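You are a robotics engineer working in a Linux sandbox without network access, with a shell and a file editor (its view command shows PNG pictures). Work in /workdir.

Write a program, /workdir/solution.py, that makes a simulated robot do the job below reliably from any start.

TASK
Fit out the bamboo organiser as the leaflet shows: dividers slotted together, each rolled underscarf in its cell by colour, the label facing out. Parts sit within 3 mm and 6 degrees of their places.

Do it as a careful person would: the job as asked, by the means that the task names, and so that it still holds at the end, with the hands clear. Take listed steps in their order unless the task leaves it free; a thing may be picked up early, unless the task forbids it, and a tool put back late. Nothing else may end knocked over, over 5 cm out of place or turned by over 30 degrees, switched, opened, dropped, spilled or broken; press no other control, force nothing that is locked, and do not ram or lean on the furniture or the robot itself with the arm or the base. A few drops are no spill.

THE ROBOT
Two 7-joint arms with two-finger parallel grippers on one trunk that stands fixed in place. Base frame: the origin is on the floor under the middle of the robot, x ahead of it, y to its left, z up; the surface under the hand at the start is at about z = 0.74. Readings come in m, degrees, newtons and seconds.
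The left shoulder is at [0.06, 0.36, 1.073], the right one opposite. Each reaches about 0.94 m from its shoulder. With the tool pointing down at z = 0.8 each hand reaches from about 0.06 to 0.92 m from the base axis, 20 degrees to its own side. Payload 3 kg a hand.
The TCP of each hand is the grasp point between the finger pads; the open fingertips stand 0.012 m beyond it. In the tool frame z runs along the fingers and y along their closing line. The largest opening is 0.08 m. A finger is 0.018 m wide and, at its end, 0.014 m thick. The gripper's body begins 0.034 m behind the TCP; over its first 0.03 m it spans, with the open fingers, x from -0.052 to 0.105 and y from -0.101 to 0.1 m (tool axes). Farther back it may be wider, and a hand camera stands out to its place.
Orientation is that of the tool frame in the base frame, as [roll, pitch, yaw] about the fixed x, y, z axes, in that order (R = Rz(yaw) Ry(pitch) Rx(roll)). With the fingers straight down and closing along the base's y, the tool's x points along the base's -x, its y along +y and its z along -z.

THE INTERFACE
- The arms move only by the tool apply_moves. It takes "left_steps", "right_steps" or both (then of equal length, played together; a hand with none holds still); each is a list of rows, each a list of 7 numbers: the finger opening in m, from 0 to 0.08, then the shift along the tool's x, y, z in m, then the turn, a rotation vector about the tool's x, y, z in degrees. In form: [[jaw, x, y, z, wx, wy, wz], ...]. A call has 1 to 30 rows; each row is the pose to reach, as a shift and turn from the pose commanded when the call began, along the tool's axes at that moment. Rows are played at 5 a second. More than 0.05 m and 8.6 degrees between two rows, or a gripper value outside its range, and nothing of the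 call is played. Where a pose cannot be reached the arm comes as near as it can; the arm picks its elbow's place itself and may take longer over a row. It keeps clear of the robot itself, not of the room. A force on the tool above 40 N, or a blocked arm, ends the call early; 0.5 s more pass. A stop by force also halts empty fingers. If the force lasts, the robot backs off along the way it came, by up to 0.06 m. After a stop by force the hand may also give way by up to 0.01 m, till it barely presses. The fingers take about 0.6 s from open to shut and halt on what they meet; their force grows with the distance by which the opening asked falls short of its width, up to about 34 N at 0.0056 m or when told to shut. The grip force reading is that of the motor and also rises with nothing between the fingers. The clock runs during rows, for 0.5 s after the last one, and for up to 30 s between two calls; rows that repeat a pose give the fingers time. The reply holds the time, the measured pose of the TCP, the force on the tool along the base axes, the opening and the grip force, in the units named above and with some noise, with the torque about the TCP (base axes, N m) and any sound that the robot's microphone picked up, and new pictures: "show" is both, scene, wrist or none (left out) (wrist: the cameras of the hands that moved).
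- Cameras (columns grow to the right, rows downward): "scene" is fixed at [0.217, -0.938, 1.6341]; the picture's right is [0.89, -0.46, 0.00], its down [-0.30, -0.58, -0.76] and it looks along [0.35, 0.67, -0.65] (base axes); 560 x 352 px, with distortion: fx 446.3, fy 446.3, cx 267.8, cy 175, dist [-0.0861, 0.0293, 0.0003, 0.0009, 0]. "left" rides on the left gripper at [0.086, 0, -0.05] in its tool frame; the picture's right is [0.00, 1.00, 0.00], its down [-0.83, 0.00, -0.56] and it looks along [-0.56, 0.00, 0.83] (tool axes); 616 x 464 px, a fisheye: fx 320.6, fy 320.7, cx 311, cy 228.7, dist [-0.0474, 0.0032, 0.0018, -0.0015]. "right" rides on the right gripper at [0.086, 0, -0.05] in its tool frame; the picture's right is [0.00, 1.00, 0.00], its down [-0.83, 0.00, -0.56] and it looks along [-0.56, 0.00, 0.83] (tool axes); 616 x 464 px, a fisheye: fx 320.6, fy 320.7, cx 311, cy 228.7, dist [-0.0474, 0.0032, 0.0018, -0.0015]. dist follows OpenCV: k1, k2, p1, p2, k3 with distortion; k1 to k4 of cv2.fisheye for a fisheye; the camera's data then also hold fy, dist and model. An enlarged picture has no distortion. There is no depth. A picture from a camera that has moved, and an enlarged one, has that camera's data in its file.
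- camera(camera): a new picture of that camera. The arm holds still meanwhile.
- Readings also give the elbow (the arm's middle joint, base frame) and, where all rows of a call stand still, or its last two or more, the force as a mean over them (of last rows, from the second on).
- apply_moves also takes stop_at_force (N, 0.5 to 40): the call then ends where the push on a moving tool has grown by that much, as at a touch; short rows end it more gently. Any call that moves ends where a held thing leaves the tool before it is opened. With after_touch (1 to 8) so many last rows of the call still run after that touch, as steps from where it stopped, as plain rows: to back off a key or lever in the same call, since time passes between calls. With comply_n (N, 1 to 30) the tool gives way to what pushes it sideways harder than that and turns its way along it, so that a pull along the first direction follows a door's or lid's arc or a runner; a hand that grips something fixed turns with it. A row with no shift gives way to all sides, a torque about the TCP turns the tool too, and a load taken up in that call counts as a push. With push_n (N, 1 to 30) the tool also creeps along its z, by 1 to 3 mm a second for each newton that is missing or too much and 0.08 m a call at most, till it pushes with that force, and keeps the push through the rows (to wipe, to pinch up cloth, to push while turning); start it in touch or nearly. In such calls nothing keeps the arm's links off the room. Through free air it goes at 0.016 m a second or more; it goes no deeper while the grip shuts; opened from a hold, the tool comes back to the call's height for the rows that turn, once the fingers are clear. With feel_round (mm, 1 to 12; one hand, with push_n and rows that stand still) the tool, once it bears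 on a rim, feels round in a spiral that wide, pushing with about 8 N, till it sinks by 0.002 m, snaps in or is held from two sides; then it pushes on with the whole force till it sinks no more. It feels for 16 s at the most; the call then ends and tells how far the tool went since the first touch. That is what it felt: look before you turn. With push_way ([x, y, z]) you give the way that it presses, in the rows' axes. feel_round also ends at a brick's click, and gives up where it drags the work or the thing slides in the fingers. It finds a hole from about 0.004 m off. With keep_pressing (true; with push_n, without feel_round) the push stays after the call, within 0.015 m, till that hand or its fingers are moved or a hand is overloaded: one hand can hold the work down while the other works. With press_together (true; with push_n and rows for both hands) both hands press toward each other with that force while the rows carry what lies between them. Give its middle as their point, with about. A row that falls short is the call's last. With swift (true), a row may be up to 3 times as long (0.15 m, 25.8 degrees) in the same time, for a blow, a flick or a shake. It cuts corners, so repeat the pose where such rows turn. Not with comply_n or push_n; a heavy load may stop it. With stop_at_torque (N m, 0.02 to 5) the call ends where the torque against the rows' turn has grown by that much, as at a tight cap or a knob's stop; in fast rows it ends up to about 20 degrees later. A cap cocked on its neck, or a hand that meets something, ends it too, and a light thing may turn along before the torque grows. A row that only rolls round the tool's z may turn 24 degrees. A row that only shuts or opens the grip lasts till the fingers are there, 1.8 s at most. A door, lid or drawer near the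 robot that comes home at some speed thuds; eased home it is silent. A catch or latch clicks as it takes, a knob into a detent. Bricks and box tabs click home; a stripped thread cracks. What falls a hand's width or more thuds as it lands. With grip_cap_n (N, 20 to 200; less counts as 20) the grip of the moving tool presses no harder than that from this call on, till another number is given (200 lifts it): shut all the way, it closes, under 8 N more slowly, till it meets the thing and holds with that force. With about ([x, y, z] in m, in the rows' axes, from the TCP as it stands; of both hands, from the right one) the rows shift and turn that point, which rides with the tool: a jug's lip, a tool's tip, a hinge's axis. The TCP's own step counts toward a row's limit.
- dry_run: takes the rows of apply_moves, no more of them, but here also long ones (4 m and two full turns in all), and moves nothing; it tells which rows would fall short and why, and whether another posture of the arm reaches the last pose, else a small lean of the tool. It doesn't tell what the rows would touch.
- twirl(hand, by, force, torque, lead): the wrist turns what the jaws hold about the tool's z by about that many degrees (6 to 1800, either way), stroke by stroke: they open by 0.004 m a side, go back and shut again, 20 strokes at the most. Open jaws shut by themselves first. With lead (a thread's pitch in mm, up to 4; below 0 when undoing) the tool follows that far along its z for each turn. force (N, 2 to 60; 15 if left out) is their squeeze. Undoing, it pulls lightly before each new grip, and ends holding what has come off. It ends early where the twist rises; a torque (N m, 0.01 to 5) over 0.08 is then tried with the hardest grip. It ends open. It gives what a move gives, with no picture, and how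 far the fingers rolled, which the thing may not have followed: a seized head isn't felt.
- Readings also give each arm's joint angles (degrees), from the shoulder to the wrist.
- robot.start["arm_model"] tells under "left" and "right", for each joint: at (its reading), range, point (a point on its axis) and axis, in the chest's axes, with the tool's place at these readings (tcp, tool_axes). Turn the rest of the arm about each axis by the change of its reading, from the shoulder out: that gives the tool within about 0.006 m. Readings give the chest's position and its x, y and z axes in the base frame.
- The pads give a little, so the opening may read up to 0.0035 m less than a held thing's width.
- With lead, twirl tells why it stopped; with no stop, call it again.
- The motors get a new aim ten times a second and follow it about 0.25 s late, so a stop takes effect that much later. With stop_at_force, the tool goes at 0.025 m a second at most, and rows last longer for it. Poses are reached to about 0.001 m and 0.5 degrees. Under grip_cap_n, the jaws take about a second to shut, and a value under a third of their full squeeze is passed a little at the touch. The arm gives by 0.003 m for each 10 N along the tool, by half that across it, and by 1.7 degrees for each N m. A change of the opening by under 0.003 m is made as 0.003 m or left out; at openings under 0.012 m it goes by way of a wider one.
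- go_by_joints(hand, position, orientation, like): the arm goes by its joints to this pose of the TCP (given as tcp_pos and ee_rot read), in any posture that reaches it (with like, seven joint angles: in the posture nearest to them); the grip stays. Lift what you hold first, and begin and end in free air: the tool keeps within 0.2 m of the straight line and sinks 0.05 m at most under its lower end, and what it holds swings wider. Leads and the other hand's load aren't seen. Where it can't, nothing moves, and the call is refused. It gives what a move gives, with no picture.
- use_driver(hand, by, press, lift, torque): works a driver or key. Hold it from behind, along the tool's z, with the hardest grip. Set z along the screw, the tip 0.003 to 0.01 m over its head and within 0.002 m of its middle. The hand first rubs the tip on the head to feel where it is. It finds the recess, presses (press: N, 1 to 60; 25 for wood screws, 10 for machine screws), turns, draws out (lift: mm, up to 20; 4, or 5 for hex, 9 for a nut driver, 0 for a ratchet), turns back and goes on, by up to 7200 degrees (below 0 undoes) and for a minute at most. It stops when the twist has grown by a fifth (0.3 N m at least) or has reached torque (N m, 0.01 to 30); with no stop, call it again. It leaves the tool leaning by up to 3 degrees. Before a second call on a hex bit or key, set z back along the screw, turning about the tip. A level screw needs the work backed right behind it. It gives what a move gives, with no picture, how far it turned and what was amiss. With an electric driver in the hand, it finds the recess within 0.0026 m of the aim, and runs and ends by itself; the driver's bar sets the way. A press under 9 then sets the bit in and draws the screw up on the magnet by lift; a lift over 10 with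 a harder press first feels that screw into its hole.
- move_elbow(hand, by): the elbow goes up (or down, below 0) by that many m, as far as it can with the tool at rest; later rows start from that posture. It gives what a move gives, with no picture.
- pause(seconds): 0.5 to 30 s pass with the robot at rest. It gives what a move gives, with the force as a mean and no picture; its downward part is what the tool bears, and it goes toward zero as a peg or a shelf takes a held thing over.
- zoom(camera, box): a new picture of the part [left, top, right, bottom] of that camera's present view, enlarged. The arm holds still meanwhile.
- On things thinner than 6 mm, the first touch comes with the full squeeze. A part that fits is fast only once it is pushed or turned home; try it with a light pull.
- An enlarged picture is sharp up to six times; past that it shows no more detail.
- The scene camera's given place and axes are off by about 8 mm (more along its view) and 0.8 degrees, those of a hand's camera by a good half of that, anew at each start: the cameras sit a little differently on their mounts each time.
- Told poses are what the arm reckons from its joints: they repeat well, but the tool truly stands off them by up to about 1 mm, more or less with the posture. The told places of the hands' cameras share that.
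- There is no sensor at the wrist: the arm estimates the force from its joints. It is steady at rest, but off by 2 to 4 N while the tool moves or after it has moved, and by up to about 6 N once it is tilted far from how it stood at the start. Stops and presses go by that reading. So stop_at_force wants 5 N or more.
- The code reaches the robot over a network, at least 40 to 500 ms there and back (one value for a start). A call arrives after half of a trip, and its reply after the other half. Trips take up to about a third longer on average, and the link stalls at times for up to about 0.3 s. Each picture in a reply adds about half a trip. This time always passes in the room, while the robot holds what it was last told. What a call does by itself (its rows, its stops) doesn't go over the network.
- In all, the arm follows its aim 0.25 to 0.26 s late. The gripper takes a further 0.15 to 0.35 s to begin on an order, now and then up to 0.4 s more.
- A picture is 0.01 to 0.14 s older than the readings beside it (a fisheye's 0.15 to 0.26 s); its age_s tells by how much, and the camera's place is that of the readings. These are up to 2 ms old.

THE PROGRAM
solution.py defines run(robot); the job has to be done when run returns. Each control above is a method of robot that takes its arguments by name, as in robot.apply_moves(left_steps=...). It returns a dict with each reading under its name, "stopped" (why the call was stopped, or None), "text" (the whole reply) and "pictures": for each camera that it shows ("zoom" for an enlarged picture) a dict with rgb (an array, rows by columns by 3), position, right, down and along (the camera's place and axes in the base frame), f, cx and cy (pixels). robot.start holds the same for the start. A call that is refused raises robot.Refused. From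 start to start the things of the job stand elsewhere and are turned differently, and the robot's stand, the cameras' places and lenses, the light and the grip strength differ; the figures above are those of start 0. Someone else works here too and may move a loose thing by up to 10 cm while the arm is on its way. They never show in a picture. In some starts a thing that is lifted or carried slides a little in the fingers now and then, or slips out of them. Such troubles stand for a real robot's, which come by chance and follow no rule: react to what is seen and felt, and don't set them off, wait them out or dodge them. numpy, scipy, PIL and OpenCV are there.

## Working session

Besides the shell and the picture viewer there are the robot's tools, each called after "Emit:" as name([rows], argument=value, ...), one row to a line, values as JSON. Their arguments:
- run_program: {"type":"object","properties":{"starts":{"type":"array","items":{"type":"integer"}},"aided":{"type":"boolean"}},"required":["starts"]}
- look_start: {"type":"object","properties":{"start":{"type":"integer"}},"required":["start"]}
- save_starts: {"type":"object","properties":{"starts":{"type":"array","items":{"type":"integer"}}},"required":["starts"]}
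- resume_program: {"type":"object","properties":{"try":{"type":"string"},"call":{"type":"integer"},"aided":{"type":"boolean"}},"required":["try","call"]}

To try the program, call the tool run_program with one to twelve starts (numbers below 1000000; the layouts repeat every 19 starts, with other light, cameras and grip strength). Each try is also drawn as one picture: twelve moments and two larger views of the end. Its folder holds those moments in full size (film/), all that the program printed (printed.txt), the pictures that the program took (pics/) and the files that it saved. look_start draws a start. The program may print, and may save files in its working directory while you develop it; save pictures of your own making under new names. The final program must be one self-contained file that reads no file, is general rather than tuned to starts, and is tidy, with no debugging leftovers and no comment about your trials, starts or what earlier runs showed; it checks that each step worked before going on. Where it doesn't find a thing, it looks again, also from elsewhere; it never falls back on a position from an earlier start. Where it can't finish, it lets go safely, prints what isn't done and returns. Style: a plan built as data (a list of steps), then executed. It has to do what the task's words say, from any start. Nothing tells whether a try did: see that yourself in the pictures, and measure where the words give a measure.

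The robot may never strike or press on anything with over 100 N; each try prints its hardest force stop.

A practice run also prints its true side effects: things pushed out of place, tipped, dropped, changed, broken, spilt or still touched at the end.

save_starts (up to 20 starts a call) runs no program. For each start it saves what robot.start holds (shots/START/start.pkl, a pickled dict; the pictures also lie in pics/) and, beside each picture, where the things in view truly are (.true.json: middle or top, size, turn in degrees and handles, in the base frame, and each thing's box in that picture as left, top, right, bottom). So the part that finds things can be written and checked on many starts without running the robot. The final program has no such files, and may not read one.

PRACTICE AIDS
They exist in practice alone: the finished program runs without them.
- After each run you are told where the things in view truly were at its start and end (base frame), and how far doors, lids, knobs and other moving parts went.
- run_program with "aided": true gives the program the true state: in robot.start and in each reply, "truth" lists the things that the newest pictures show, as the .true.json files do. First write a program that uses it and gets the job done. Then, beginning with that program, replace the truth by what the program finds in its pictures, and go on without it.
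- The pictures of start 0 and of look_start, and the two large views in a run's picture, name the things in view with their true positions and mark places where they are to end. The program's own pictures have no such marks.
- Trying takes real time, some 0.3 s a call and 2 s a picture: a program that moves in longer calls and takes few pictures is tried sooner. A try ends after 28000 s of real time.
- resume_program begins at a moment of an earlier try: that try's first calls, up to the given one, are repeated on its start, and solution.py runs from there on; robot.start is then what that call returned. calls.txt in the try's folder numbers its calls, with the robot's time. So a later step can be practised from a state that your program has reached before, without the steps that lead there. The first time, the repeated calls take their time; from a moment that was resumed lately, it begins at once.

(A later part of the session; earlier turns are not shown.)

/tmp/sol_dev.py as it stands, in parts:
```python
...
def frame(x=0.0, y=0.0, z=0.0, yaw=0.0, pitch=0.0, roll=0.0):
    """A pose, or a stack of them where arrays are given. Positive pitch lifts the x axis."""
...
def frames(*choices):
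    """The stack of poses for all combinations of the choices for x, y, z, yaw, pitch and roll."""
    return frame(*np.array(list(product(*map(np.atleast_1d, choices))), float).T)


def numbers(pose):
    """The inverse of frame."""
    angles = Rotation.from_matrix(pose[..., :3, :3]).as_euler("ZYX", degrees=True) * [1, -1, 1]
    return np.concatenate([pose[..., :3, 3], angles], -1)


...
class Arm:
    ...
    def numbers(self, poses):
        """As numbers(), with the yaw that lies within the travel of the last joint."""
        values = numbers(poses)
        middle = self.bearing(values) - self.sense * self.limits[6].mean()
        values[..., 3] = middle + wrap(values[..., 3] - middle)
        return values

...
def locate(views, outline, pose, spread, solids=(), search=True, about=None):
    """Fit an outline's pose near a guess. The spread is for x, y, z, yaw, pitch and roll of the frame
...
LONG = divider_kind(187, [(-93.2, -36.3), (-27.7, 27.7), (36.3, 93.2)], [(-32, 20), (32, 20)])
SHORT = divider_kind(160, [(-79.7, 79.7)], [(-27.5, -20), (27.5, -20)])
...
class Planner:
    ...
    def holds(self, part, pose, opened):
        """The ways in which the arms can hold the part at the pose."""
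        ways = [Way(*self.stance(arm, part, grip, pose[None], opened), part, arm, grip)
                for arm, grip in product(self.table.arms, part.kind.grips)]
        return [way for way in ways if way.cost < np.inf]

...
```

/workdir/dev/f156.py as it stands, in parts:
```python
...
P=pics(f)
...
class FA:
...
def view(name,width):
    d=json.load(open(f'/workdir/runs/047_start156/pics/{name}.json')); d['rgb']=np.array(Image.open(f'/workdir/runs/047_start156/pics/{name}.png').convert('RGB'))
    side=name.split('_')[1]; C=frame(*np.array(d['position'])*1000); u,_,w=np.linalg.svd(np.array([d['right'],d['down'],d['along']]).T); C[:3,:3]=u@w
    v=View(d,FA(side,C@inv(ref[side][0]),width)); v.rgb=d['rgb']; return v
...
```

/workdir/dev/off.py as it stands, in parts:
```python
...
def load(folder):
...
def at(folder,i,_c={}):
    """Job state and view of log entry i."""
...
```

```bash
cd /workdir/dev; cat > holdset.py <<'E'
# dataset of in-hand divider views: (tag, view, kind name, believed, true pose, pitch doubt)
from off import *
import f156
def word(n): return 'long' if 'long' in n else 'short divider'
def slim(v):
    a=f156.FA(v.arm.side,v.hand,v.arm.width); a.mount=v.arm.mount; v.arm=a; v.log=None; v.truth=None; v.masked=None; return v
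D=[]
def truth(v,name,P):
    c=[t for t in v.truth if word(name) in t['name']]
    if not c: return None,None
    t=min(c,key=lambda t:norm(np.array(t['centre'])*1000-P[:3,3]))
    return inv(v.hand)@frame(*np.array(t['centre'])*1000,numbers(P)[3]),t['tilt']
for f in sorted(glob.glob('/workdir/runs/051_start*')):
    for i,name,base,true in pickle.load(open(f+'/holds.pkl','rb')):
        job,v=at(f,i); T,tilt=truth(v,name,v.hand@true)
        D.append((f'x{f[-3:]}/{i}',slim(v),word(name),base,T,tilt))
for f in sorted(glob.glob('/workdir/runs/04[0158]_start*')):
    L=pickle.load(open(f+'/log.pkl','rb')); prev=None
    for i,e in enumerate(L):
        r,st=e[2],e[3]
        if not st or not r.get('truth'): continue
        for s,a in st['arms'].items():
            h=a[4]
            if h and 'divider' in h[0] and s in r.get('pictures',{}) and prev!=h[0] and h[2]==4 and h[1][2,2]>0.8:
                prev=h[0]; job,v=at(f,i); T,tilt=truth(v,h[0],v.hand@h[1])
                if T is not None: D.append((f'r{f[-3:]}/{i}',slim(v),word(h[0]),h[1],T,tilt))
for n in('050_left','054_left','065_left'): D.append(('f'+n[:3],slim(f156.view(n,3.1)),'long',frame(15.5,0,-15),frame(9.7,0,-36.5,0,-26),2))
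pickle.dump(D,open('/tmp/holdset.pkl','wb')); print(len(D))
E
python holdset.py; cat > t76.py <<'E'
from off import *
import f156
D=pickle.load(open('/tmp/holdset.pkl','rb'))
def wake(v): v.log=np.log(cv2.GaussianBlur(v.rgb.astype(np.float32),(0,0),0.7)+8); return v
if __name__=='__main__':
  for tag,v,kn,base,T,tilt in D:
    if tag[0]=='r' and tilt<2 and norm((T-base)[:3,3])<3 and hash(tag)%5: continue
    wake(v); K=LONG if kn=='long' else SHORT; t0=time.time()
    p,st=locate([v],K.outline,v.hand@base,(0,1,0,0.5,0,0),about=v.hand)
    t1=time.time()-t0
    q,tr=locate([v],K.outline,v.hand@T,(1,1,1,0.5,1+tilt,0.3),about=v.hand)
    print(tag,kn[0],'base',numbers(base)[[0,2,4]].round(0),'true',numbers(T)[[0,2,4]].round(1),tilt,'steady %.2f/%d'%(st.support,st.count),'from truth %.2f/%d'%(tr.support,tr.count),numbers(inv(v.hand)@q)[[0,2,4]].round(1),'err',tr.error[[0,2,4]].round(1),'%.2fs'%t1)
    v.log=None
E
python t76.py
```

```text
182
x140/36 l base [  0. -15.  -0.] true [ -0.6 -15.2  -0. ] 0 steady 0.69/102 from truth 0.70/100 [ -0.3 -15.   -0. ] err [0.6 0.4 0.4] 0.04s
x145/38 l base [  0. -15.  -0.] true [ -0.2 -15.5  -0. ] 0 steady 0.78/90 from truth 0.79/90 [ -0.6 -15.1  -0.4] err [0.5 0.3 0.3] 0.04s
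x145/48 l base [-55. -15.  -0.] true [-53.6 -26.2  -0.1] 0 steady 0.29/81 from truth 0.76/84 [-55.2 -25.3  -0.3] err [0.1 0.2 0.3] 0.03s
x145/50 l base [-55. -15.  -0.] true [-53.8 -26.8   0. ] 0 steady 0.35/81 from truth 0.71/83 [-53.9 -26.4  -0. ] err [0.2 0.4 0.6] 0.04s
x145/61 l base [  0. -15.  -0.] true [ -0.8 -27.2  -0.1] 0 steady 0.31/117 from truth 0.69/82 [ -0.9 -27.   -0.7] err [0.5 0.6 0.6] 0.04s
x145/71 l base [  0. -15.  -0.] true [ -4.5 -30.6  -4.6] 1 steady 0.37/81 from truth 0.75/87 [ -5.1 -30.8  -5.5] err [0.5 0.4 0.3] 0.03s
x145/73 l base [  0. -15.  -0.] true [ -3.8 -30.6  -4.2] 1 steady 0.38/81 from truth 0.76/87 [ -5.  -30.7  -5.4] err [0.5 0.4 0.3] 0.03s
x145/84 l base [-55. -15.  -0.] true [-55.8 -23.4  -3. ] 0 steady 0.35/81 from truth 0.75/88 [-56.3 -23.4  -3. ] err [0.2 0.2 0.3] 0.04s
x145/418 l base [  0. -15.  -0.] true [  0.3 -15.2  -0.2] 0 steady 0.80/91 from truth 0.86/91 [ -0.4 -15.1  -0.6] err [0.5 0.3 0.3] 0.03s
x145/428 l base [  0. -15.  -0.] true [ -5.4 -23.  -17.4] 0 steady 0.19/82 from truth 0.72/88 [ -5.5 -22.8 -17.9] err [0.6 0.6 0.4] 0.03s
x145/430 l base [  0. -15.  -0.] true [ -5.6 -22.5 -17.3] 0 steady 0.29/82 from truth 0.75/88 [ -5.8 -22.3 -17.5] err [0.6 0.5 0.4] 0.03s
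x145/453 l base [  0. -15.  -0.] true [  2.  -31.    6.6] 2 steady 0.40/91 from truth 0.77/91 [  1.  -31.4   4.5] err [0.5 0.5 0.5] 0.03s
x145/769 s base [  0. -15.  -0.] true [  0.9 -14.9   0.1] 0 steady 0.82/107 from truth 0.88/107 [  0.1 -14.7  -0. ] err [0.1 0.5 0.2] 0.04s
x145/779 s base [  0. -15.  -0.] true [ -3.7 -22.4 -21.4] 0 steady 0.20/110 from truth 0.83/98 [ -5.1 -22.6 -21.7] err [0.2 0.4 0.3] 0.04s
x145/784 s base [  0. -15.  -0.] true [ -5.3 -22.9 -21.3] 0 steady 0.17/115 from truth 0.84/102 [ -5.  -22.1 -21.3] err [0.2 0.4 0.3] 0.04s
x145/798 s base [  0. -15.  -0.] true [  1.  -19.4   8.4] 0 steady 0.45/115 from truth 0.80/80 [ -0.1 -19.2   8. ] err [0.2 0.8 0.8] 0.04s
x145/808 s base [  0. -15.  -0.] true [  5.4 -22.2  16.4] 0 steady 0.41/108 from truth 0.87/76 [  4.6 -22.1  16. ] err [0.3 0.8 0.8] 0.04s
x145/810 s base [  0. -15.  -0.] true [  4.8 -22.7  16.4] 0 steady 0.37/105 from truth 0.90/73 [  4.6 -22.6  16.2] err [0.3 0.8 0.9] 0.04s
x145/821 s base [  0. -15.  -0.] true [  0.9 -14.9   1.4] 0 steady 0.82/107 from truth 0.72/107 [  0.4 -14.7   1.3] err [0.1 0.6 0.5] 0.04s
x145/831 s base [  0. -15.  -0.] true [ -3.2 -27.7   0. ] 0 steady 0.36/99 from truth 0.78/75 [ -3.8 -27.2  -0.5] err [0.1 0.8 0.8] 0.04s
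x145/834 s base [  0. -15.  -0.] true [ -4.1 -27.8  -0.2] 0 steady 0.39/99 from truth 0.78/74 [ -4.  -27.4  -0.5] err [0.1 0.8 0.8] 0.04s
x149/38 l base [-55. -15.  -0.] true [-55.6 -15.5   0. ] 0 steady 0.70/101 from truth 0.73/101 [-55.1 -14.6  -0.3] err [0.1 0.3 0.5] 0.04s
x149/48 l base [-55. -15.  -0.] true [-55.5 -25.2  -0.7] 0 steady 0.21/98 from truth 0.63/101 [-55.1 -25.   -0.6] err [0.1 0.3 0.4] 0.04s
x149/50 l base [-55. -15.  -0.] true [-53.8 -30.2  -0.6] 4 steady 0.37/94 from truth 0.68/102 [-55.1 -29.7  -1.2] err [0.3 0.7 1.2] 0.04s
x149/61 l base [  0. -15.  -0.] true [ -0.4 -24.8   0.7] 1 steady 0.41/107 from truth 0.79/100 [ -0.1 -24.3   0.6] err [0.2 0.3 0.5] 0.04s
x149/71 l base [  0. -15.  -0.] true [ -1.4 -20.8   0.2] 0 steady 0.42/107 from truth 0.72/101 [ -1.5 -20.4   0.1] err [0.1 0.3 0.4] 0.04s
x149/73 l base [  0. -15.  -0.] true [ -2.2 -21.2   0.1] 0 steady 0.39/97 from truth 0.78/101 [ -1.7 -20.7  -0.2] err [0.1 0.4 0.5] 0.04s
x149/114 l base [  0. -15.  -0.] true [  6.6 -28.9  -2.3] 0 steady 0.32/97 from truth 0.79/119 [  6.7 -28.4  -1.8] err [0.2 0.5 0.4] 0.04s
x149/136 l base [  0. -15.  -0.] true [  6.4 -30.4   0.1] 1 steady 0.39/95 from truth 0.70/123 [  6.3 -30.5   0. ] err [0.2 0.7 0.4] 0.04s
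x149/138 l base [  0. -15.  -0.] true [  6.6 -30.   -0. ] 2 steady 0.49/90 from truth 0.71/125 [  6.3 -29.3  -0.1] err [0.2 0.4 0.3] 0.04s
x149/149 l base [-55. -15.  -0.] true [-55.5 -14.8  -0.2] 0 steady 0.79/103 from truth 0.77/103 [-55.2 -14.8  -0.3] err [0.2 0.4 0.6] 0.04s
x149/159 l base [  0. -15.  -0.] true [  8.1 -25.   28.5] 0 steady 0.37/104 from truth 0.73/96 [  8.3 -24.4  28.5] err [0.4 0.4 0.5] 0.04s
x149/161 l base [  0. -15.  -0.] true [  6.9 -25.1  28.5] 0 steady 0.50/102 from truth 0.79/97 [  7.9 -24.5  29. ] err [0.4 0.4 0.5] 0.04s
x149/172 l base [  0. -15.  -0.] true [  1.7 -23.5  17.8] 1 steady 0.47/107 from truth 0.80/102 [  1.8 -23.   17.7] err [0.3 0.4 0.5] 0.04s
x152/39 l base [  0. -15.  -0.] true [ -0.9 -14.8  -0. ] 0 steady 0.72/107 from truth 0.77/104 [ -0.8 -14.6   0. ] err [0.6 0.4 0.4] 0.04s
x152/49 l base [-55. -15.  -0.] true [-54.7 -19.8   0.9] 0 steady 0.47/93 from truth 0.76/109 [-55.3 -19.1   0.9] err [0.1 0.3 0.4] 0.04s
x152/51 l base [-55. -15.  -0.] true [-55.  -19.4   1. ] 0 steady 0.41/109 from truth 0.83/155 [-55.3 -19.    0.9] err [0.1 0.2 0.3] 0.04s
x152/62 l base [-55. -15.  -0.] true [-55.  -15.3  -0.2] 0 steady 0.73/109 from truth 0.73/109 [-55.3 -14.7  -0.1] err [0.1 0.4 0.4] 0.04s
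x152/72 l base [  0. -15.  -0.] true [ -1.  -22.1   5.8] 0 steady 0.49/95 from truth 0.69/150 [ -0.8 -21.7   5.5] err [0.6 0.7 0.8] 0.04s
x152/74 l base [  0. -15.  -0.] true [ -0.4 -21.4   5.2] 1 steady 0.45/107 from truth 0.77/109 [ -0.4 -21.5   6.1] err [0.6 0.5 0.6] 0.04s
x152/85 l base [  0. -15.  -0.] true [ -1.7 -20.9   2. ] 0 steady 0.45/95 from truth 0.83/149 [ -1.5 -20.1   2. ] err [0.6 0.5 0.4] 0.04s
x152/97 l base [  0. -15.  -0.] true [ -5.2 -28.2 -22.7] 0 steady 0.31/106 from truth 0.73/123 [ -5.8 -27.7 -22.2] err [0.2 0.2 0.3] 0.04s
x152/99 l base [  0. -15.  -0.] true [ -5.1 -28.3 -22.9] 1 steady 0.27/107 from truth 0.61/125 [ -5.  -28.3 -23.1] err [0.2 0.4 0.4] 0.04s
x152/110 l base [  0. -15.  -0.] true [ -0.5 -29.3  -0.1] 1 steady 0.44/87 from truth 0.80/89 [ -0.5 -28.8  -0.1] err [0.2 0.3 0.4] 0.04s
x152/156 l base [-55. -15.  -0.] true [-54.5 -30.7   0.7] 2 steady 0.33/101 from truth 0.84/95 [-54.4 -30.    0.6] err [0.2 0.2 0.4] 0.04s
x152/158 l base [-55. -15.  -0.] true [-53.9 -30.2   0.6] 2 steady 0.33/93 from truth 0.87/95 [-54.4 -30.    0.6] err [0.2 0.3 0.5] 0.04s
x152/199 l base [-55. -15.  -0.] true [-58.  -27.2  -2.8] 1 steady 0.27/98 from truth 0.82/94 [-57.6 -26.5  -2.8] err [0.1 0.2 0.4] 0.04s
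x152/215 l base [  0. -15.  -0.] true [ -3.6 -29.8  -1.2] 0 steady 0.44/87 from truth 0.80/87 [ -3.3 -29.5  -1.2] err [0.5 0.5 0.5] 0.04s
x152/217 l base [  0. -15.  -0.] true [ -3.6 -29.7  -1.3] 0 steady 0.47/87 from truth 0.91/137 [ -3.3 -29.4  -1.2] err [0.5 0.5 0.5] 0.04s
x152/486 s base [  0. -15.  -0.] true [ -0.6 -14.9  -0.2] 0 steady 0.72/116 from truth 0.89/118 [ -0.6 -14.8   0.2] err [0.1 0.7 0.3] 0.04s
x152/496 s base [  0. -15.  -0.] true [  0.2 -26.7  -1.5] 0 steady 0.34/99 from truth 0.90/122 [ -0.2 -26.5  -1.5] err [0.2 0.8 0.6] 0.04s
x152/498 s base [  0. -15.  -0.] true [  0.1 -26.3  -1.6] 0 steady 0.42/99 from truth 0.89/99 [ -0.1 -26.3  -1.2] err [0.2 0.8 0.4] 0.04s
x152/510 s base [-55. -15.  -0.] true [-55.4 -26.6   0.1] 0 steady 0.35/70 from truth 0.90/72 [-55.3 -26.6   0.1] err [0.9 0.5 0.7] 0.04s
x152/856 s base [-55. -15.  -0.] true [-56.  -15.2  -0.2] 0 steady 0.83/81 from truth 0.79/81 [-55.7 -14.6  -0.1] err [0.9 0.5 0.6] 0.04s
x152/866 s base [-55. -15.  -0.] true [-55.6 -13.4  -1.4] 0 steady 0.77/70 from truth 0.79/70 [-55.6 -13.4  -1.4] err [0.9 0.4 0.6] 0.04s
x152/868 s base [-55. -15.  -0.] true [-55.6 -13.7  -1.5] 0 steady 0.75/81 from truth 0.90/81 [-55.4 -13.1  -1.5] err [0.9 0.5 0.5] 0.04s
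x152/879 s base [  0. -15.  -0.] true [ -2.7 -23.1 -20.5] 0 steady 0.39/107 from truth 0.72/114 [ -3.7 -22.7 -21. ] err [0.1 0.6 0.6] 0.04s
x152/890 s base [  0. -15.  -0.] true [  0.5 -14.3   2. ] 1 steady 0.67/116 from truth 0.77/116 [  0.1 -14.5   1.6] err [0.1 0.8 0.4] 0.04s
x152/893 s base [  0. -15.  -0.] true [  0.1 -14.4   2.5] 1 steady 0.71/116 from truth 0.91/139 [ -0.1 -14.2   2.6] err [0.1 0.7 0.4] 0.04s
x152/904 s base [-55. -15.  -0.] true [-55.3 -10.3  -8.6] 0 steady 0.38/81 from truth 0.69/83 [-55.3 -10.   -8.8] err [0.9 0.4 0.4] 0.04s
x156/37 l base [  0. -15.  -0.] true [  1.4 -14.6   0.2] 0 steady 0.88/146 from truth 0.81/102 [  1.  -14.7   0.2] err [0.6 0.7 0.7] 0.04s
x156/47 l base [-55. -15.  -0.] true [-53.9 -24.3   5.7] 0 steady 0.45/82 from truth 0.81/77 [-55.1 -24.    5.6] err [0.2 0.2 0.3] 0.04s
x156/49 l base [-55. -15.  -0.] true [-54.3 -24.7   5.9] 0 steady 0.48/82 from truth 0.89/131 [-54.7 -24.2   5.9] err [0.2 0.3 0.4] 0.04s
x156/60 l base [-55. -15.  -0.] true [-54.4 -25.8   6.4] 0 steady 0.51/98 from truth 0.81/150 [-54.2 -25.7   6.8] err [0.3 0.3 0.4] 0.04s
x156/70 l base [  0. -15.  -0.] true [  0.2 -27.    2. ] 1 steady 0.48/124 from truth 0.85/132 [  0.3 -26.9   2.5] err [0.6 0.6 0.7] 0.04s
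x156/72 l base [  0. -15.  -0.] true [ -0.8 -27.5   1.5] 1 steady 0.52/120 from truth 0.87/82 [ -0.1 -26.8   1.7] err [0.6 0.5 0.6] 0.04s
r112/72 s base [  2. -15.  -0.] true [  1.6 -14.7  -0.5] 0 steady 0.76/98 from truth 0.87/98 [  1.3 -14.8  -0. ] err [0.1 0.7 0.3] 0.04s
r113/55 l base [ 15. -15.  -0.] true [ 13.9 -14.5  -0.1] 0 steady 0.83/125 from truth 0.85/124 [ 14.6 -13.9   0.3] err [0.2 0.5 0.4] 0.04s
r113/89 s base [  2. -15.   0.] true [  0.8 -19.3   0. ] 0 steady 0.77/114 from truth 0.91/119 [  1.3 -19.3   0.2] err [0.1 0.8 0.3] 0.04s
r114/40 l base [ 16. -15.  -0.] true [ 15.5 -15.4  -0. ] 0 steady 0.84/125 from truth 0.80/121 [ 15.  -14.8   0. ] err [0.1 0.7 0.4] 0.04s
r115/74 s base [  2. -16.   0.] true [  2.2 -15.4   0.2] 0 steady 0.80/118 from truth 0.90/118 [  1.9 -15.1   0.8] err [0.2 0.7 0.3] 0.04s
r116/38 l base [ 15. -16.   0.] true [ 15.5 -15.3   0.2] 0 steady 0.85/126 from truth 0.88/125 [ 15.3 -15.3  -0.5] err [0.2 0.4 0.5] 0.04s
r116/55 l base [ 15. -15.  -0.] true [ 13.9 -21.2  -0.2] 4 steady 0.66/122 from truth 0.81/125 [ 13.  -21.9  -6.1] err [0.3 0.5 0.6] 0.04s
r117/74 s base [  2. -15.  -0.] true [  2.  -15.7  -0.2] 0 steady 0.86/116 from truth 0.88/116 [  2.2 -15.5  -0.2] err [0.2 0.7 0.3] 0.04s
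r118/38 l base [ 15. -15.  -0.] true [ 15.7 -17.7  -0.1] 2 steady 0.65/131 from truth 0.67/145 [ 14.9 -18.2  -2.2] err [0.2 0.6 0.6] 0.04s
r119/38 l base [ 15. -15.  -0.] true [ 14.3 -25.3  -0.1] 11 steady 0.53/122 from truth 0.53/138 [ 12.7 -26.8  -4.3] err [0.3 0.5 0.7] 0.04s
r124/55 l base [ 16. -15.   0.] true [ 17.3 -15.4   0.2] 0 steady 0.74/120 from truth 0.77/126 [ 16.5 -14.5   0.1] err [0.2 0.3 0.5] 0.04s
r124/72 s base [  2. -15.   0.] true [  3.3 -14.5   0.2] 0 steady 0.79/118 from truth 0.91/117 [  2.2 -14.2  -0.8] err [0.2 0.6 0.3] 0.04s
r125/41 l base [ 15. -15.   0.] true [ 14.8 -15.4   0.1] 0 steady 0.91/83 from truth 0.93/84 [ 14.9 -14.3   0.2] err [0.1 0.2 0.4] 0.04s
r125/58 l base [ 16. -15.   0.] true [ 15.1 -14.8   0.2] 0 steady 0.81/83 from truth 0.97/83 [ 15.2 -14.1  -0. ] err [0.1 0.2 0.3] 0.04s
r127/72 s base [  2. -15.  -0.] true [  1.5 -14.5  -0.2] 1 steady 0.70/105 from truth 0.68/105 [  1.5 -14.4   0.2] err [0.1 0.7 0.3] 0.04s
r128/55 l base [ 15. -15.  -0.] true [ 15.1 -16.   -0.2] 0 steady 0.60/131 from truth 0.83/135 [ 15.5 -15.7  -0.8] err [0.1 0.5 0.3] 0.05s
r129/75 s base [  2. -15.  -0.] true [  2.6 -15.5  -0. ] 0 steady 0.92/115 from truth 0.95/115 [  2.1 -15.2   0.3] err [0.1 0.7 0.3] 0.04s
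r130/38 l base [ 15. -15.  -0.] true [ 14.9 -14.9   0. ] 1 steady 0.54/122 from truth 0.62/123 [ 14.8 -14.8  -1. ] err [0.1 0.6 0.5] 0.04s
r131/89 s base [  2. -15.   0.] true [  1.  -15.1   0. ] 0 steady 0.83/116 from truth 0.85/116 [  1.6 -14.9   0.1] err [0.1 0.7 0.4] 0.04s
r132/40 l base [ 15. -16.  -0.] true [ 15.4 -15.6  -0.2] 0 steady 0.72/94 from truth 0.75/138 [ 14.9 -15.2  -0.5] err [0.1 0.4 0.5] 0.05s
r132/57 l base [ 15. -15.  -0.] true [ 14.7 -15.1  -0.1] 0 steady 0.77/98 from truth 0.88/137 [ 14.4 -14.4  -0.2] err [0.1 0.4 0.5] 0.05s
r132/74 s base [  2. -14.  -0.] true [  1.2 -19.9   0. ] 0 steady 0.48/73 from truth 0.85/67 [  0.9 -20.    0.1] err [0.1 0.8 0.8] 0.05s
r134/40 l base [ 16. -15.   0.] true [ 16.3 -15.4   0.1] 0 steady 0.84/123 from truth 0.85/123 [ 15.5 -15.   -0.1] err [0.2 0.3 0.6] 0.04s
r137/38 l base [ 16. -16.  -0.] true [ 14.8 -15.8  -0.2] 0 steady 0.75/123 from truth 0.83/123 [ 15.4 -15.   -0.1] err [0.1 0.2 0.2] 0.04s
r137/55 l base [ 16. -15.  -0.] true [ 13.4 -19.    0.1] 2 steady 0.50/123 from truth 0.62/123 [ 13.6 -18.3  -0.6] err [0.1 0.4 0.4] 0.05s
r137/89 s base [  2. -15.  -0.] true [  1.8 -14.8  -0.7] 1 steady 0.77/113 from truth 0.77/116 [  2.  -14.5  -0.7] err [0.1 0.6 0.3] 0.04s
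r138/72 s base [  2. -15.  -0.] true [  2.4 -14.9  -0.2] 0 steady 0.85/116 from truth 0.89/116 [  2.1 -14.7  -1.1] err [0.1 0.7 0.3] 0.04s
f050 l base [ 16. -15.  -0.] true [  9.7 -36.5 -26. ] 2 steady 0.11/105 from truth 0.44/146 [  8.8 -36.9 -27.1] err [0.5 0.5 0.4] 0.04s
f054 l base [ 16. -15.  -0.] true [  9.7 -36.5 -26. ] 2 steady 0.33/140 from truth 0.66/114 [  8.8 -36.9 -27.2] err [0.5 0.4 0.3] 0.04s
f065 l base [ 16. -15.  -0.] true [  9.7 -36.5 -26. ] 2 steady 0.39/139 from truth 0.72/142 [  9.1 -36.8 -27. ] err [0.4 0.4 0.4] 0.04s
```

```bash
cd /workdir/dev; cat > t77.py <<'E'
from t76 import *
from multiprocessing import Pool
def old(v,K,base):
    start=pose=v.hand@base
    for spread in ((0.3, 1, 3, 0.7, 5, 0.5), (0.3, 0.5, 2, 0.4, 2, 0.3)):
        pose, result = locate([v], K.outline, pose, spread, about=v.hand)
    change = numbers(inv(v.hand) @ pose @ inv(base))
    if abs(change[4]) < 2 and abs(change[2]) < 3:
        pose, result = locate([v], K.outline, start, (0, 1, 0, 0.5, 0, 0), about=v.hand)
    return (inv(v.hand) @ pose if result.support > 0.45 else base),result
def one(d):
    tag,v,kn,base,T,tilt=d; wake(v); K=LONG if kn=='long' else SHORT; t0=time.time()
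    def fitted(pose,spread): return locate([v],K.outline,pose,spread,about=v.hand)
    p,st=fitted(v.hand@base,(0,1,0,0.5,0,0))
    G=v.hand@frame(z=-9)@frames(0,0,0,0,range(-30,31,10),0)[:,None]@frames(0,0,(9,4,-1,-6),0,0,0)@inv(v.hand)@p
    F=sorted((fitted(g,(2,0.7,2.5,0.4,4,0.3)) for g in G.reshape(-1,4,4)),key=lambda f:-f[1].support)
    F2=sorted((fitted(f[0],(1,0.4,1.5,0.3,1.5,0.3)) for f in F[:4]),key=lambda f:-f[1].support)
    t=time.time()-t0
    o=old(v,K,base); v.log=None
    return tag,kn,base,T,tilt,(inv(v.hand)@p,st),[(inv(v.hand)@a,b) for a,b in F2],o,t
if __name__=='__main__':
    R=Pool(2).map(one,D,4); pickle.dump(R,open('/tmp/R77.pkl','wb'))
    for tag,kn,base,T,tilt,(p,st),F2,(o,ores),t in R:
        e=(numbers(F2[0][0])-numbers(T))[[0,2,4]]; eo=(numbers(o)-numbers(T))[[0,2,4]]
        if abs(e[0])>1.8 or abs(e[1])>2 or abs(e[2])>2+tilt:
            print(tag,kn[0],'true',numbers(T)[[0,2,4]].round(1),tilt,'steady %.2f'%st.support,'old',eo.round(1),*['| %s %.2f/%d'%((numbers(a)-numbers(T))[[0,2,4]].round(0),b.support,b.count) for a,b in F2])
    print(np.mean([r[-1] for r in R]))
E
OMP_NUM_THREADS=1 OPENBLAS_NUM_THREADS=1 timeout 570 python t77.py
```

```text
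x145/38 l true [ -0.2 -15.5  -0. ] 0 steady 0.78 old [0.2 0.5 0. ] | [ 2. -0. -1.] 0.77/91 | [0. 2. 1.] 0.76/90 | [ 2.  0. -1.] 0.76/89 | [ 2.  1. -1.] 0.75/89
x145/48 l true [-53.6 -26.2  -0.1] 0 steady 0.29 old [-0.7  0.9  2.5] | [-3. -1. -6.] 0.71/83 | [-1.  1.  2.] 0.69/80 | [-2.  1.  3.] 0.67/79 | [-2.  1.  3.] 0.67/79
x145/61 l true [ -0.8 -27.2  -0.1] 0 steady 0.31 old [0.9 2.1 0.8] | [ 1. 14. -3.] 0.39/117 | [ 6.  3. 18.] 0.35/135 | [2. 2. 7.] 0.34/122 | [ 1. -1.  1.] 0.34/119
x145/84 l true [-55.8 -23.4  -3. ] 0 steady 0.35 old [-0.1 -0.2  0.1] | [ 0. -0. -3.] 0.85/88 | [ 0.  0. -5.] 0.84/87 | [-1.  1. -0.] 0.74/88 | [-1.  1. -0.] 0.74/88
x145/418 l true [  0.3 -15.2  -0.2] 0 steady 0.80 old [-0.3  0.2  0.2] | [ 2. -0. -1.] 0.82/91 | [ 1.  0. -1.] 0.81/90 | [0. 2. 1.] 0.80/91 | [-0. -4. -4.] 0.71/86
x145/430 l true [ -5.6 -22.5 -17.3] 0 steady 0.29 old [ 5.6  7.5 17.3] | [ 0. -2. -2.] 0.71/84 | [ 0. -1. -1.] 0.68/88 | [5. 2. 8.] 0.59/81 | [  1.   6. -16.] 0.58/68
x145/453 l true [  2.  -31.    6.6] 2 steady 0.40 old [ 1.4 11.4  6.4] | [-0.  2.  1.] 0.81/91 | [ 0. -1. -3.] 0.78/88 | [-0.  5.  3.] 0.78/93 | [1. 4. 4.] 0.77/91
x145/808 s true [  5.4 -22.2  16.4] 0 steady 0.41 old [ -5.4   7.2 -16.4] | [-1. -2. -4.] 0.92/76 | [-1.  0. -1.] 0.87/77 | [-1.  0. -0.] 0.87/76 | [-1.  4.  3.] 0.82/71
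x145/831 s true [ -3.2 -27.7   0. ] 0 steady 0.36 old [ 4.9 10.2  6.6] | [0. 4. 2.] 0.81/77 | [-1.  1. -0.] 0.73/76 | [ 0. -3. -4.] 0.66/99 | [ 1. -1. -6.] 0.64/99
x149/38 l true [-55.6 -15.5   0. ] 0 steady 0.70 old [ 0.6  0.5 -0. ] | [  5.  30. -31.] 0.84/56 | [-1. -2. -3.] 0.78/94 | [ 2. -1.  2.] 0.77/103 | [-0. -2. -3.] 0.76/94
x149/48 l true [-55.5 -25.2  -0.7] 0 steady 0.21 old [ 2.1 -1.2  5. ] | [ 1. -0.  3.] 0.63/103 | [ 2. -2.  4.] 0.62/104 | [-0.  1. -3.] 0.59/95 | [  7.  45. -33.] 0.59/47
x149/71 l true [ -1.4 -20.8   0.2] 0 steady 0.42 old [2.3 2.3 3.2] | [1. 3. 3.] 0.72/103 | [1. 3. 3.] 0.72/103 | [0. 1. 1.] 0.69/102 | [1. 7. 7.] 0.66/97
x149/114 l true [  6.6 -28.9  -2.3] 0 steady 0.32 old [-6.6 13.9  2.3] | [-5.  1.  1.] 0.70/98 | [-6.  4.  4.] 0.66/97 | [-6.  4.  4.] 0.63/98 | [-10.  16. -33.] 0.57/72
x149/136 l true [  6.4 -30.4   0.1] 1 steady 0.39 old [-6.4 15.4 -0.1] | [-5.  1.  1.] 0.68/97 | [-3.  2.  6.] 0.66/100 | [-4.  6.  9.] 0.58/99 | [ 1. 12. 13.] 0.53/91
x149/138 l true [  6.6 -30.   -0. ] 2 steady 0.49 old [-4.4 13.   8.2] | [-8.  2.  1.] 0.70/100 | [-7.  2.  1.] 0.66/101 | [-3.  8.  3.] 0.64/93 | [-3. 15. 12.] 0.62/87
x149/149 l true [-55.5 -14.8  -0.2] 0 steady 0.79 old [ 0.5 -0.2  0.2] | [-1. -2. -5.] 0.80/95 | [-1. -2. -5.] 0.80/95 | [ 1. -0. -3.] 0.79/99 | [-2. -0. -7.] 0.76/96
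x149/161 l true [  6.9 -25.1  28.5] 0 steady 0.50 old [ -6.9  10.1 -28.5] | [ 3. -5. -5.] 0.88/99 | [-2.  9.  5.] 0.82/82 | [-1.  6.  4.] 0.79/84 | [ 2. -1. -1.] 0.79/98
x149/172 l true [  1.7 -23.5  17.8] 1 steady 0.47 old [ 1.2  4.2 -6.9] | [-0.  2.  1.] 0.82/98 | [ 0.  1. -1.] 0.80/102 | [ 1. -3. -5.] 0.79/101 | [ 1.  0. -3.] 0.72/101
x152/39 l true [ -0.9 -14.8  -0. ] 0 steady 0.72 old [ 0.9 -0.2  0. ] | [0. 3. 3.] 0.79/86 | [ 0. -1. -1.] 0.77/107 | [ 1. -1. -1.] 0.75/107 | [ 1. -1. -1.] 0.75/107
x152/62 l true [-55.  -15.3  -0.2] 0 steady 0.73 old [0.  0.3 0.2] | [ 1.  1. -4.] 0.81/103 | [-2. -1. -4.] 0.80/109 | [0. 0. 2.] 0.80/93 | [-0.  1. -0.] 0.77/109
x152/72 l true [ -1.  -22.1   5.8] 0 steady 0.49 old [ 2.   5.2 -1.9] | [0. 4. 3.] 0.71/89 | [ -4.   9. -37.] 0.67/89 | [ 1. -2. -2.] 0.65/107 | [ 1. -7. -7.] 0.63/105
x152/74 l true [ -0.4 -21.4   5.2] 1 steady 0.45 old [2.  0.9 1.2] | [-1.  4.  4.] 0.84/89 | [ 0.  0. -0.] 0.80/109 | [ 0. -0.  1.] 0.79/109 | [ 0. -3. -2.] 0.75/107
x152/85 l true [ -1.7 -20.9   2. ] 0 steady 0.45 old [3.1 2.4 3.5] | [1. 4. 3.] 0.81/88 | [2. 3. 3.] 0.74/90 | [1. 5. 5.] 0.72/88 | [ 1. -1. -1.] 0.69/107
x152/110 l true [ -0.5 -29.3  -0.1] 1 steady 0.44 old [ 1.7 11.8  4.6] | [1. 3. 3.] 0.80/90 | [1. 3. 3.] 0.80/90 | [1. 8. 8.] 0.80/89 | [0. 0. 0.] 0.79/89
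x152/199 l true [-58.  -27.2  -2.8] 1 steady 0.27 old [ 3.  12.2  2.8] | [1. 0. 4.] 0.87/94 | [0. 1. 0.] 0.82/94 | [1. 1. 3.] 0.81/94 | [0. 1. 0.] 0.77/94
x152/215 l true [ -3.6 -29.8  -1.2] 0 steady 0.44 old [ 5.1 10.8  7. ] | [ 2. -1. -0.] 0.79/90 | [2. 2. 2.] 0.78/90 | [4. 2. 4.] 0.78/139 | [2. 7. 9.] 0.62/135
x152/879 s true [ -2.7 -23.1 -20.5] 0 steady 0.39 old [ 2.7  8.1 20.5] | [-2. -3. -4.] 0.80/105 | [-0.  3.  1.] 0.78/114 | [-0.  3.  2.] 0.72/114 | [ 3. 13. -6.] 0.69/61
x152/893 s true [  0.1 -14.4   2.5] 1 steady 0.71 old [-0.1 -0.6 -2.5] | [-3.  1.  1.] 0.89/142 | [ 0. -1. -1.] 0.79/116 | [ 0. -1. -1.] 0.76/116 | [-0. -0.  0.] 0.71/118
x152/904 s true [-55.3 -10.3  -8.6] 0 steady 0.38 old [-1.3  0.7  0.1] | [  5.  23. -21.] 0.92/49 | [-1. -0. -3.] 0.84/83 | [-1.  1. -6.] 0.77/80 | [-1.  1.  0.] 0.68/83
x156/70 l true [  0.2 -27.    2. ] 1 steady 0.48 old [0.8 9.1 2.1] | [-1.  4.  4.] 0.85/126 | [-0.  1.  1.] 0.84/132 | [-1. -2. -1.] 0.82/132 | [0. 3. 4.] 0.82/131
x156/72 l true [ -0.8 -27.5   1.5] 1 steady 0.52 old [ 2.3 11.   4.3] | [0. 4. 4.] 0.89/130 | [0. 2. 2.] 0.89/127 | [-0. -1. -1.] 0.88/125 | [1. 2. 1.] 0.88/129
r112/55 l true [ 16.  -15.6  -0. ] 0 steady 0.73 old [-0.3  0.1  0. ] | [ 0. -2. -3.] 0.84/103 | [-0.  1. -0.] 0.82/106 | [0. 3. 2.] 0.76/106 | [ 0. -5. -7.] 0.69/105
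r114/91 s true [  4.1 -15.8   0.2] 0 steady 0.74 old [-1.4  0.2 -0.4] | [-6. -1. -2.] 0.86/121 | [-2.  1. -0.] 0.86/118 | [-2.  1. -0.] 0.86/118 | [-2.  2.  1.] 0.81/113
r118/38 l true [ 15.7 -17.7  -0.1] 2 steady 0.65 old [-1.2 -0.  -2.6] | [ -7.  -8. -31.] 0.84/121 | [-1. -7. -7.] 0.66/131 | [ -6. -16. -25.] 0.62/143 | [-1.  3. -2.] 0.61/134
r118/55 l true [ 16.1 -14.7  -0.1] 0 steady 0.67 old [-0.5  0.4  0. ] | [ -8. -16. -33.] 0.76/84 | [ 8. -5. 29.] 0.72/129 | [-1.  1. -0.] 0.72/146 | [-10. -17. -29.] 0.69/150
r118/89 s true [  0.2 -15.5  -0.2] 0 steady 0.66 old [1.3 0.2 0.2] | [ -3.  -5. -31.] 0.91/123 | [ -4.  -9. -28.] 0.73/131 | [ 2. -9. -2.] 0.71/122 | [ 1. -1. -1.] 0.67/129
r119/38 l true [ 14.3 -25.3  -0.1] 11 steady 0.53 old [ 0.3 11.8 -2.5] | [-10.   2. -30.] 0.82/128 | [ -2.  -3. -14.] 0.75/134 | [ -1.   2. -10.] 0.72/129 | [  0.   3. -10.] 0.69/122
r119/68 l true [ 14.8 -14.7  -0. ] 0 steady 0.62 old [ 0.9 -0.  -0.2] | [ 9. -8. 21.] 0.75/129 | [ 0.  0. -1.] 0.72/129 | [  2. -12.  -2.] 0.71/128 | [ 7. -7. 28.] 0.71/123
r119/85 s true [  3.8 -15.4  -0. ] 0 steady 0.64 old [-1.8  0.  -0.1] | [-5.  1.  1.] 0.81/119 | [-1. -1.  0.] 0.81/129 | [-1. -3. -4.] 0.79/123 | [-4. -6. -6.] 0.79/126
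r120/38 l true [ 16.2 -15.9  -0.1] 0 steady 0.67 old [-0.4  0.2  0.2] | [ -7.  -5. -30.] 0.72/87 | [-1.  1.  1.] 0.71/123 | [ -7. -12. -31.] 0.69/74 | [-3. -3. -3.] 0.66/123
r122/38 l true [ 14.  -15.5  -0.1] 1 steady 0.88 old [1.1 0.7 0. ] | [2. 3. 2.] 0.88/123 | [1. 2. 0.] 0.87/123 | [ 1. -0. -1.] 0.84/123 | [-0. -5. -5.] 0.71/123
r126/40 l true [ 15.6 -14.9   0. ] 0 steady 0.61 old [ 0.4 -0.5  0.3] | [ -6. -16. -31.] 0.85/107 | [ 1. -0.  0.] 0.76/125 | [ 1. -5. -2.] 0.72/135 | [ -6.  -6. -29.] 0.71/121
r126/57 l true [ 14.7 -14.9   0. ] 1 steady 0.82 old [ 0.1 -0.2 -0.3] | [ -7. -13. -31.] 0.84/103 | [ -5. -15. -30.] 0.83/122 | [-0.  1. -0.] 0.81/126 | [-1. -5. -4.] 0.80/133
r126/91 s true [  2.7 -15.2   0.4] 0 steady 0.64 old [-1.2  0.1 -0. ] | [-0. -3. -2.] 0.81/126 | [-1. -1.  0.] 0.74/128 | [-0. -5. -4.] 0.73/125 | [ -4.  -2. -29.] 0.55/110
r127/55 l true [ 15.6 -14.7   0.5] 1 steady 0.70 old [ 0.3 -0.3 -0.3] | [-1. -4. -4.] 0.77/123 | [ 0.  0. -1.] 0.76/123 | [ 1. -2. -3.] 0.76/123 | [ 0.  0. -1.] 0.75/123
r127/72 s true [  1.5 -14.5  -0.2] 1 steady 0.70 old [-0.  -0.5  0.1] | [-3.  1. -0.] 0.80/107 | [-0.  0.  0.] 0.73/104 | [ 0. -3.  0.] 0.71/105 | [ 1. -1. -3.] 0.70/104
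r128/89 s true [  2.3 -15.1  -0.2] 0 steady 0.70 old [-0.2  0.6  0.4] | [ -3.  -4. -29.] 0.89/113 | [-0. -2.  1.] 0.80/128 | [ 0. -4. -5.] 0.79/122 | [ -5.   1. -31.] 0.77/110
r130/38 l true [ 14.9 -14.9   0. ] 1 steady 0.54 old [ 0.1  0.3 -0. ] | [ 1. -3. -1.] 0.82/124 | [ 1. -6. -2.] 0.76/121 | [ 1. -5. -1.] 0.73/121 | [-3. -2.  1.] 0.65/127
r131/72 s true [  1.2 -14.6   0.1] 0 steady 0.68 old [-0.3 -0.3  0.2] | [-4.  2.  3.] 0.74/87 | [-2. -1. -1.] 0.71/118 | [-2.  0. -1.] 0.69/116 | [ -7.  -4. -31.] 0.67/77
r133/57 l true [ 14.7 -16.   -0.4] 0 steady 0.61 old [0.1 0.4 0.1] | [-11. -13. -32.] 0.85/139 | [-11. -13. -32.] 0.85/139 | [ 7. -7. 22.] 0.71/126 | [ 7. -7. 27.] 0.69/127
r133/91 s true [  0.7 -14.8  -0.2] 0 steady 0.80 old [ 1.3 -0.6  0.1] | [ -3.  -4. -30.] 0.87/113 | [ 1. -1. -1.] 0.83/127 | [ 10. -13.  22.] 0.80/120 | [ 2. -3. -1.] 0.72/128
r138/38 l true [ 15.  -15.4   0. ] 0 steady 0.84 old [ 0.6  0.5 -0.1] | [0. 2. 1.] 0.89/115 | [ 1.  1. -1.] 0.86/116 | [ 1. -2. -3.] 0.81/116 | [-1. -6. -5.] 0.76/118
f050 l true [  9.7 -36.5 -26. ] 2 steady 0.11 old [ 5.8 21.5 26. ] | [-6.  1. -3.] 0.55/109 | [ 1. 18. 12.] 0.43/103 | [ 1. 12.  6.] 0.42/134 | [-5.  8. -3.] 0.38/140
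f054 l true [  9.7 -36.5 -26. ] 2 steady 0.33 old [ 5.8 21.5 26. ] | [-4.  3.  0.] 0.69/113 | [-1.  5.  2.] 0.69/111 | [-1.  5.  2.] 0.66/111 | [-2.  7. -4.] 0.58/89
f065 l true [  9.7 -36.5 -26. ] 2 steady 0.39 old [ 5.8 21.5 26. ] | [-4.  8. -6.] 0.73/129 | [-4. -1. -3.] 0.71/146 | [-1.  4.  2.] 0.70/137 | [ 0. 13. -5.] 0.70/121
0.7707733950772129
```

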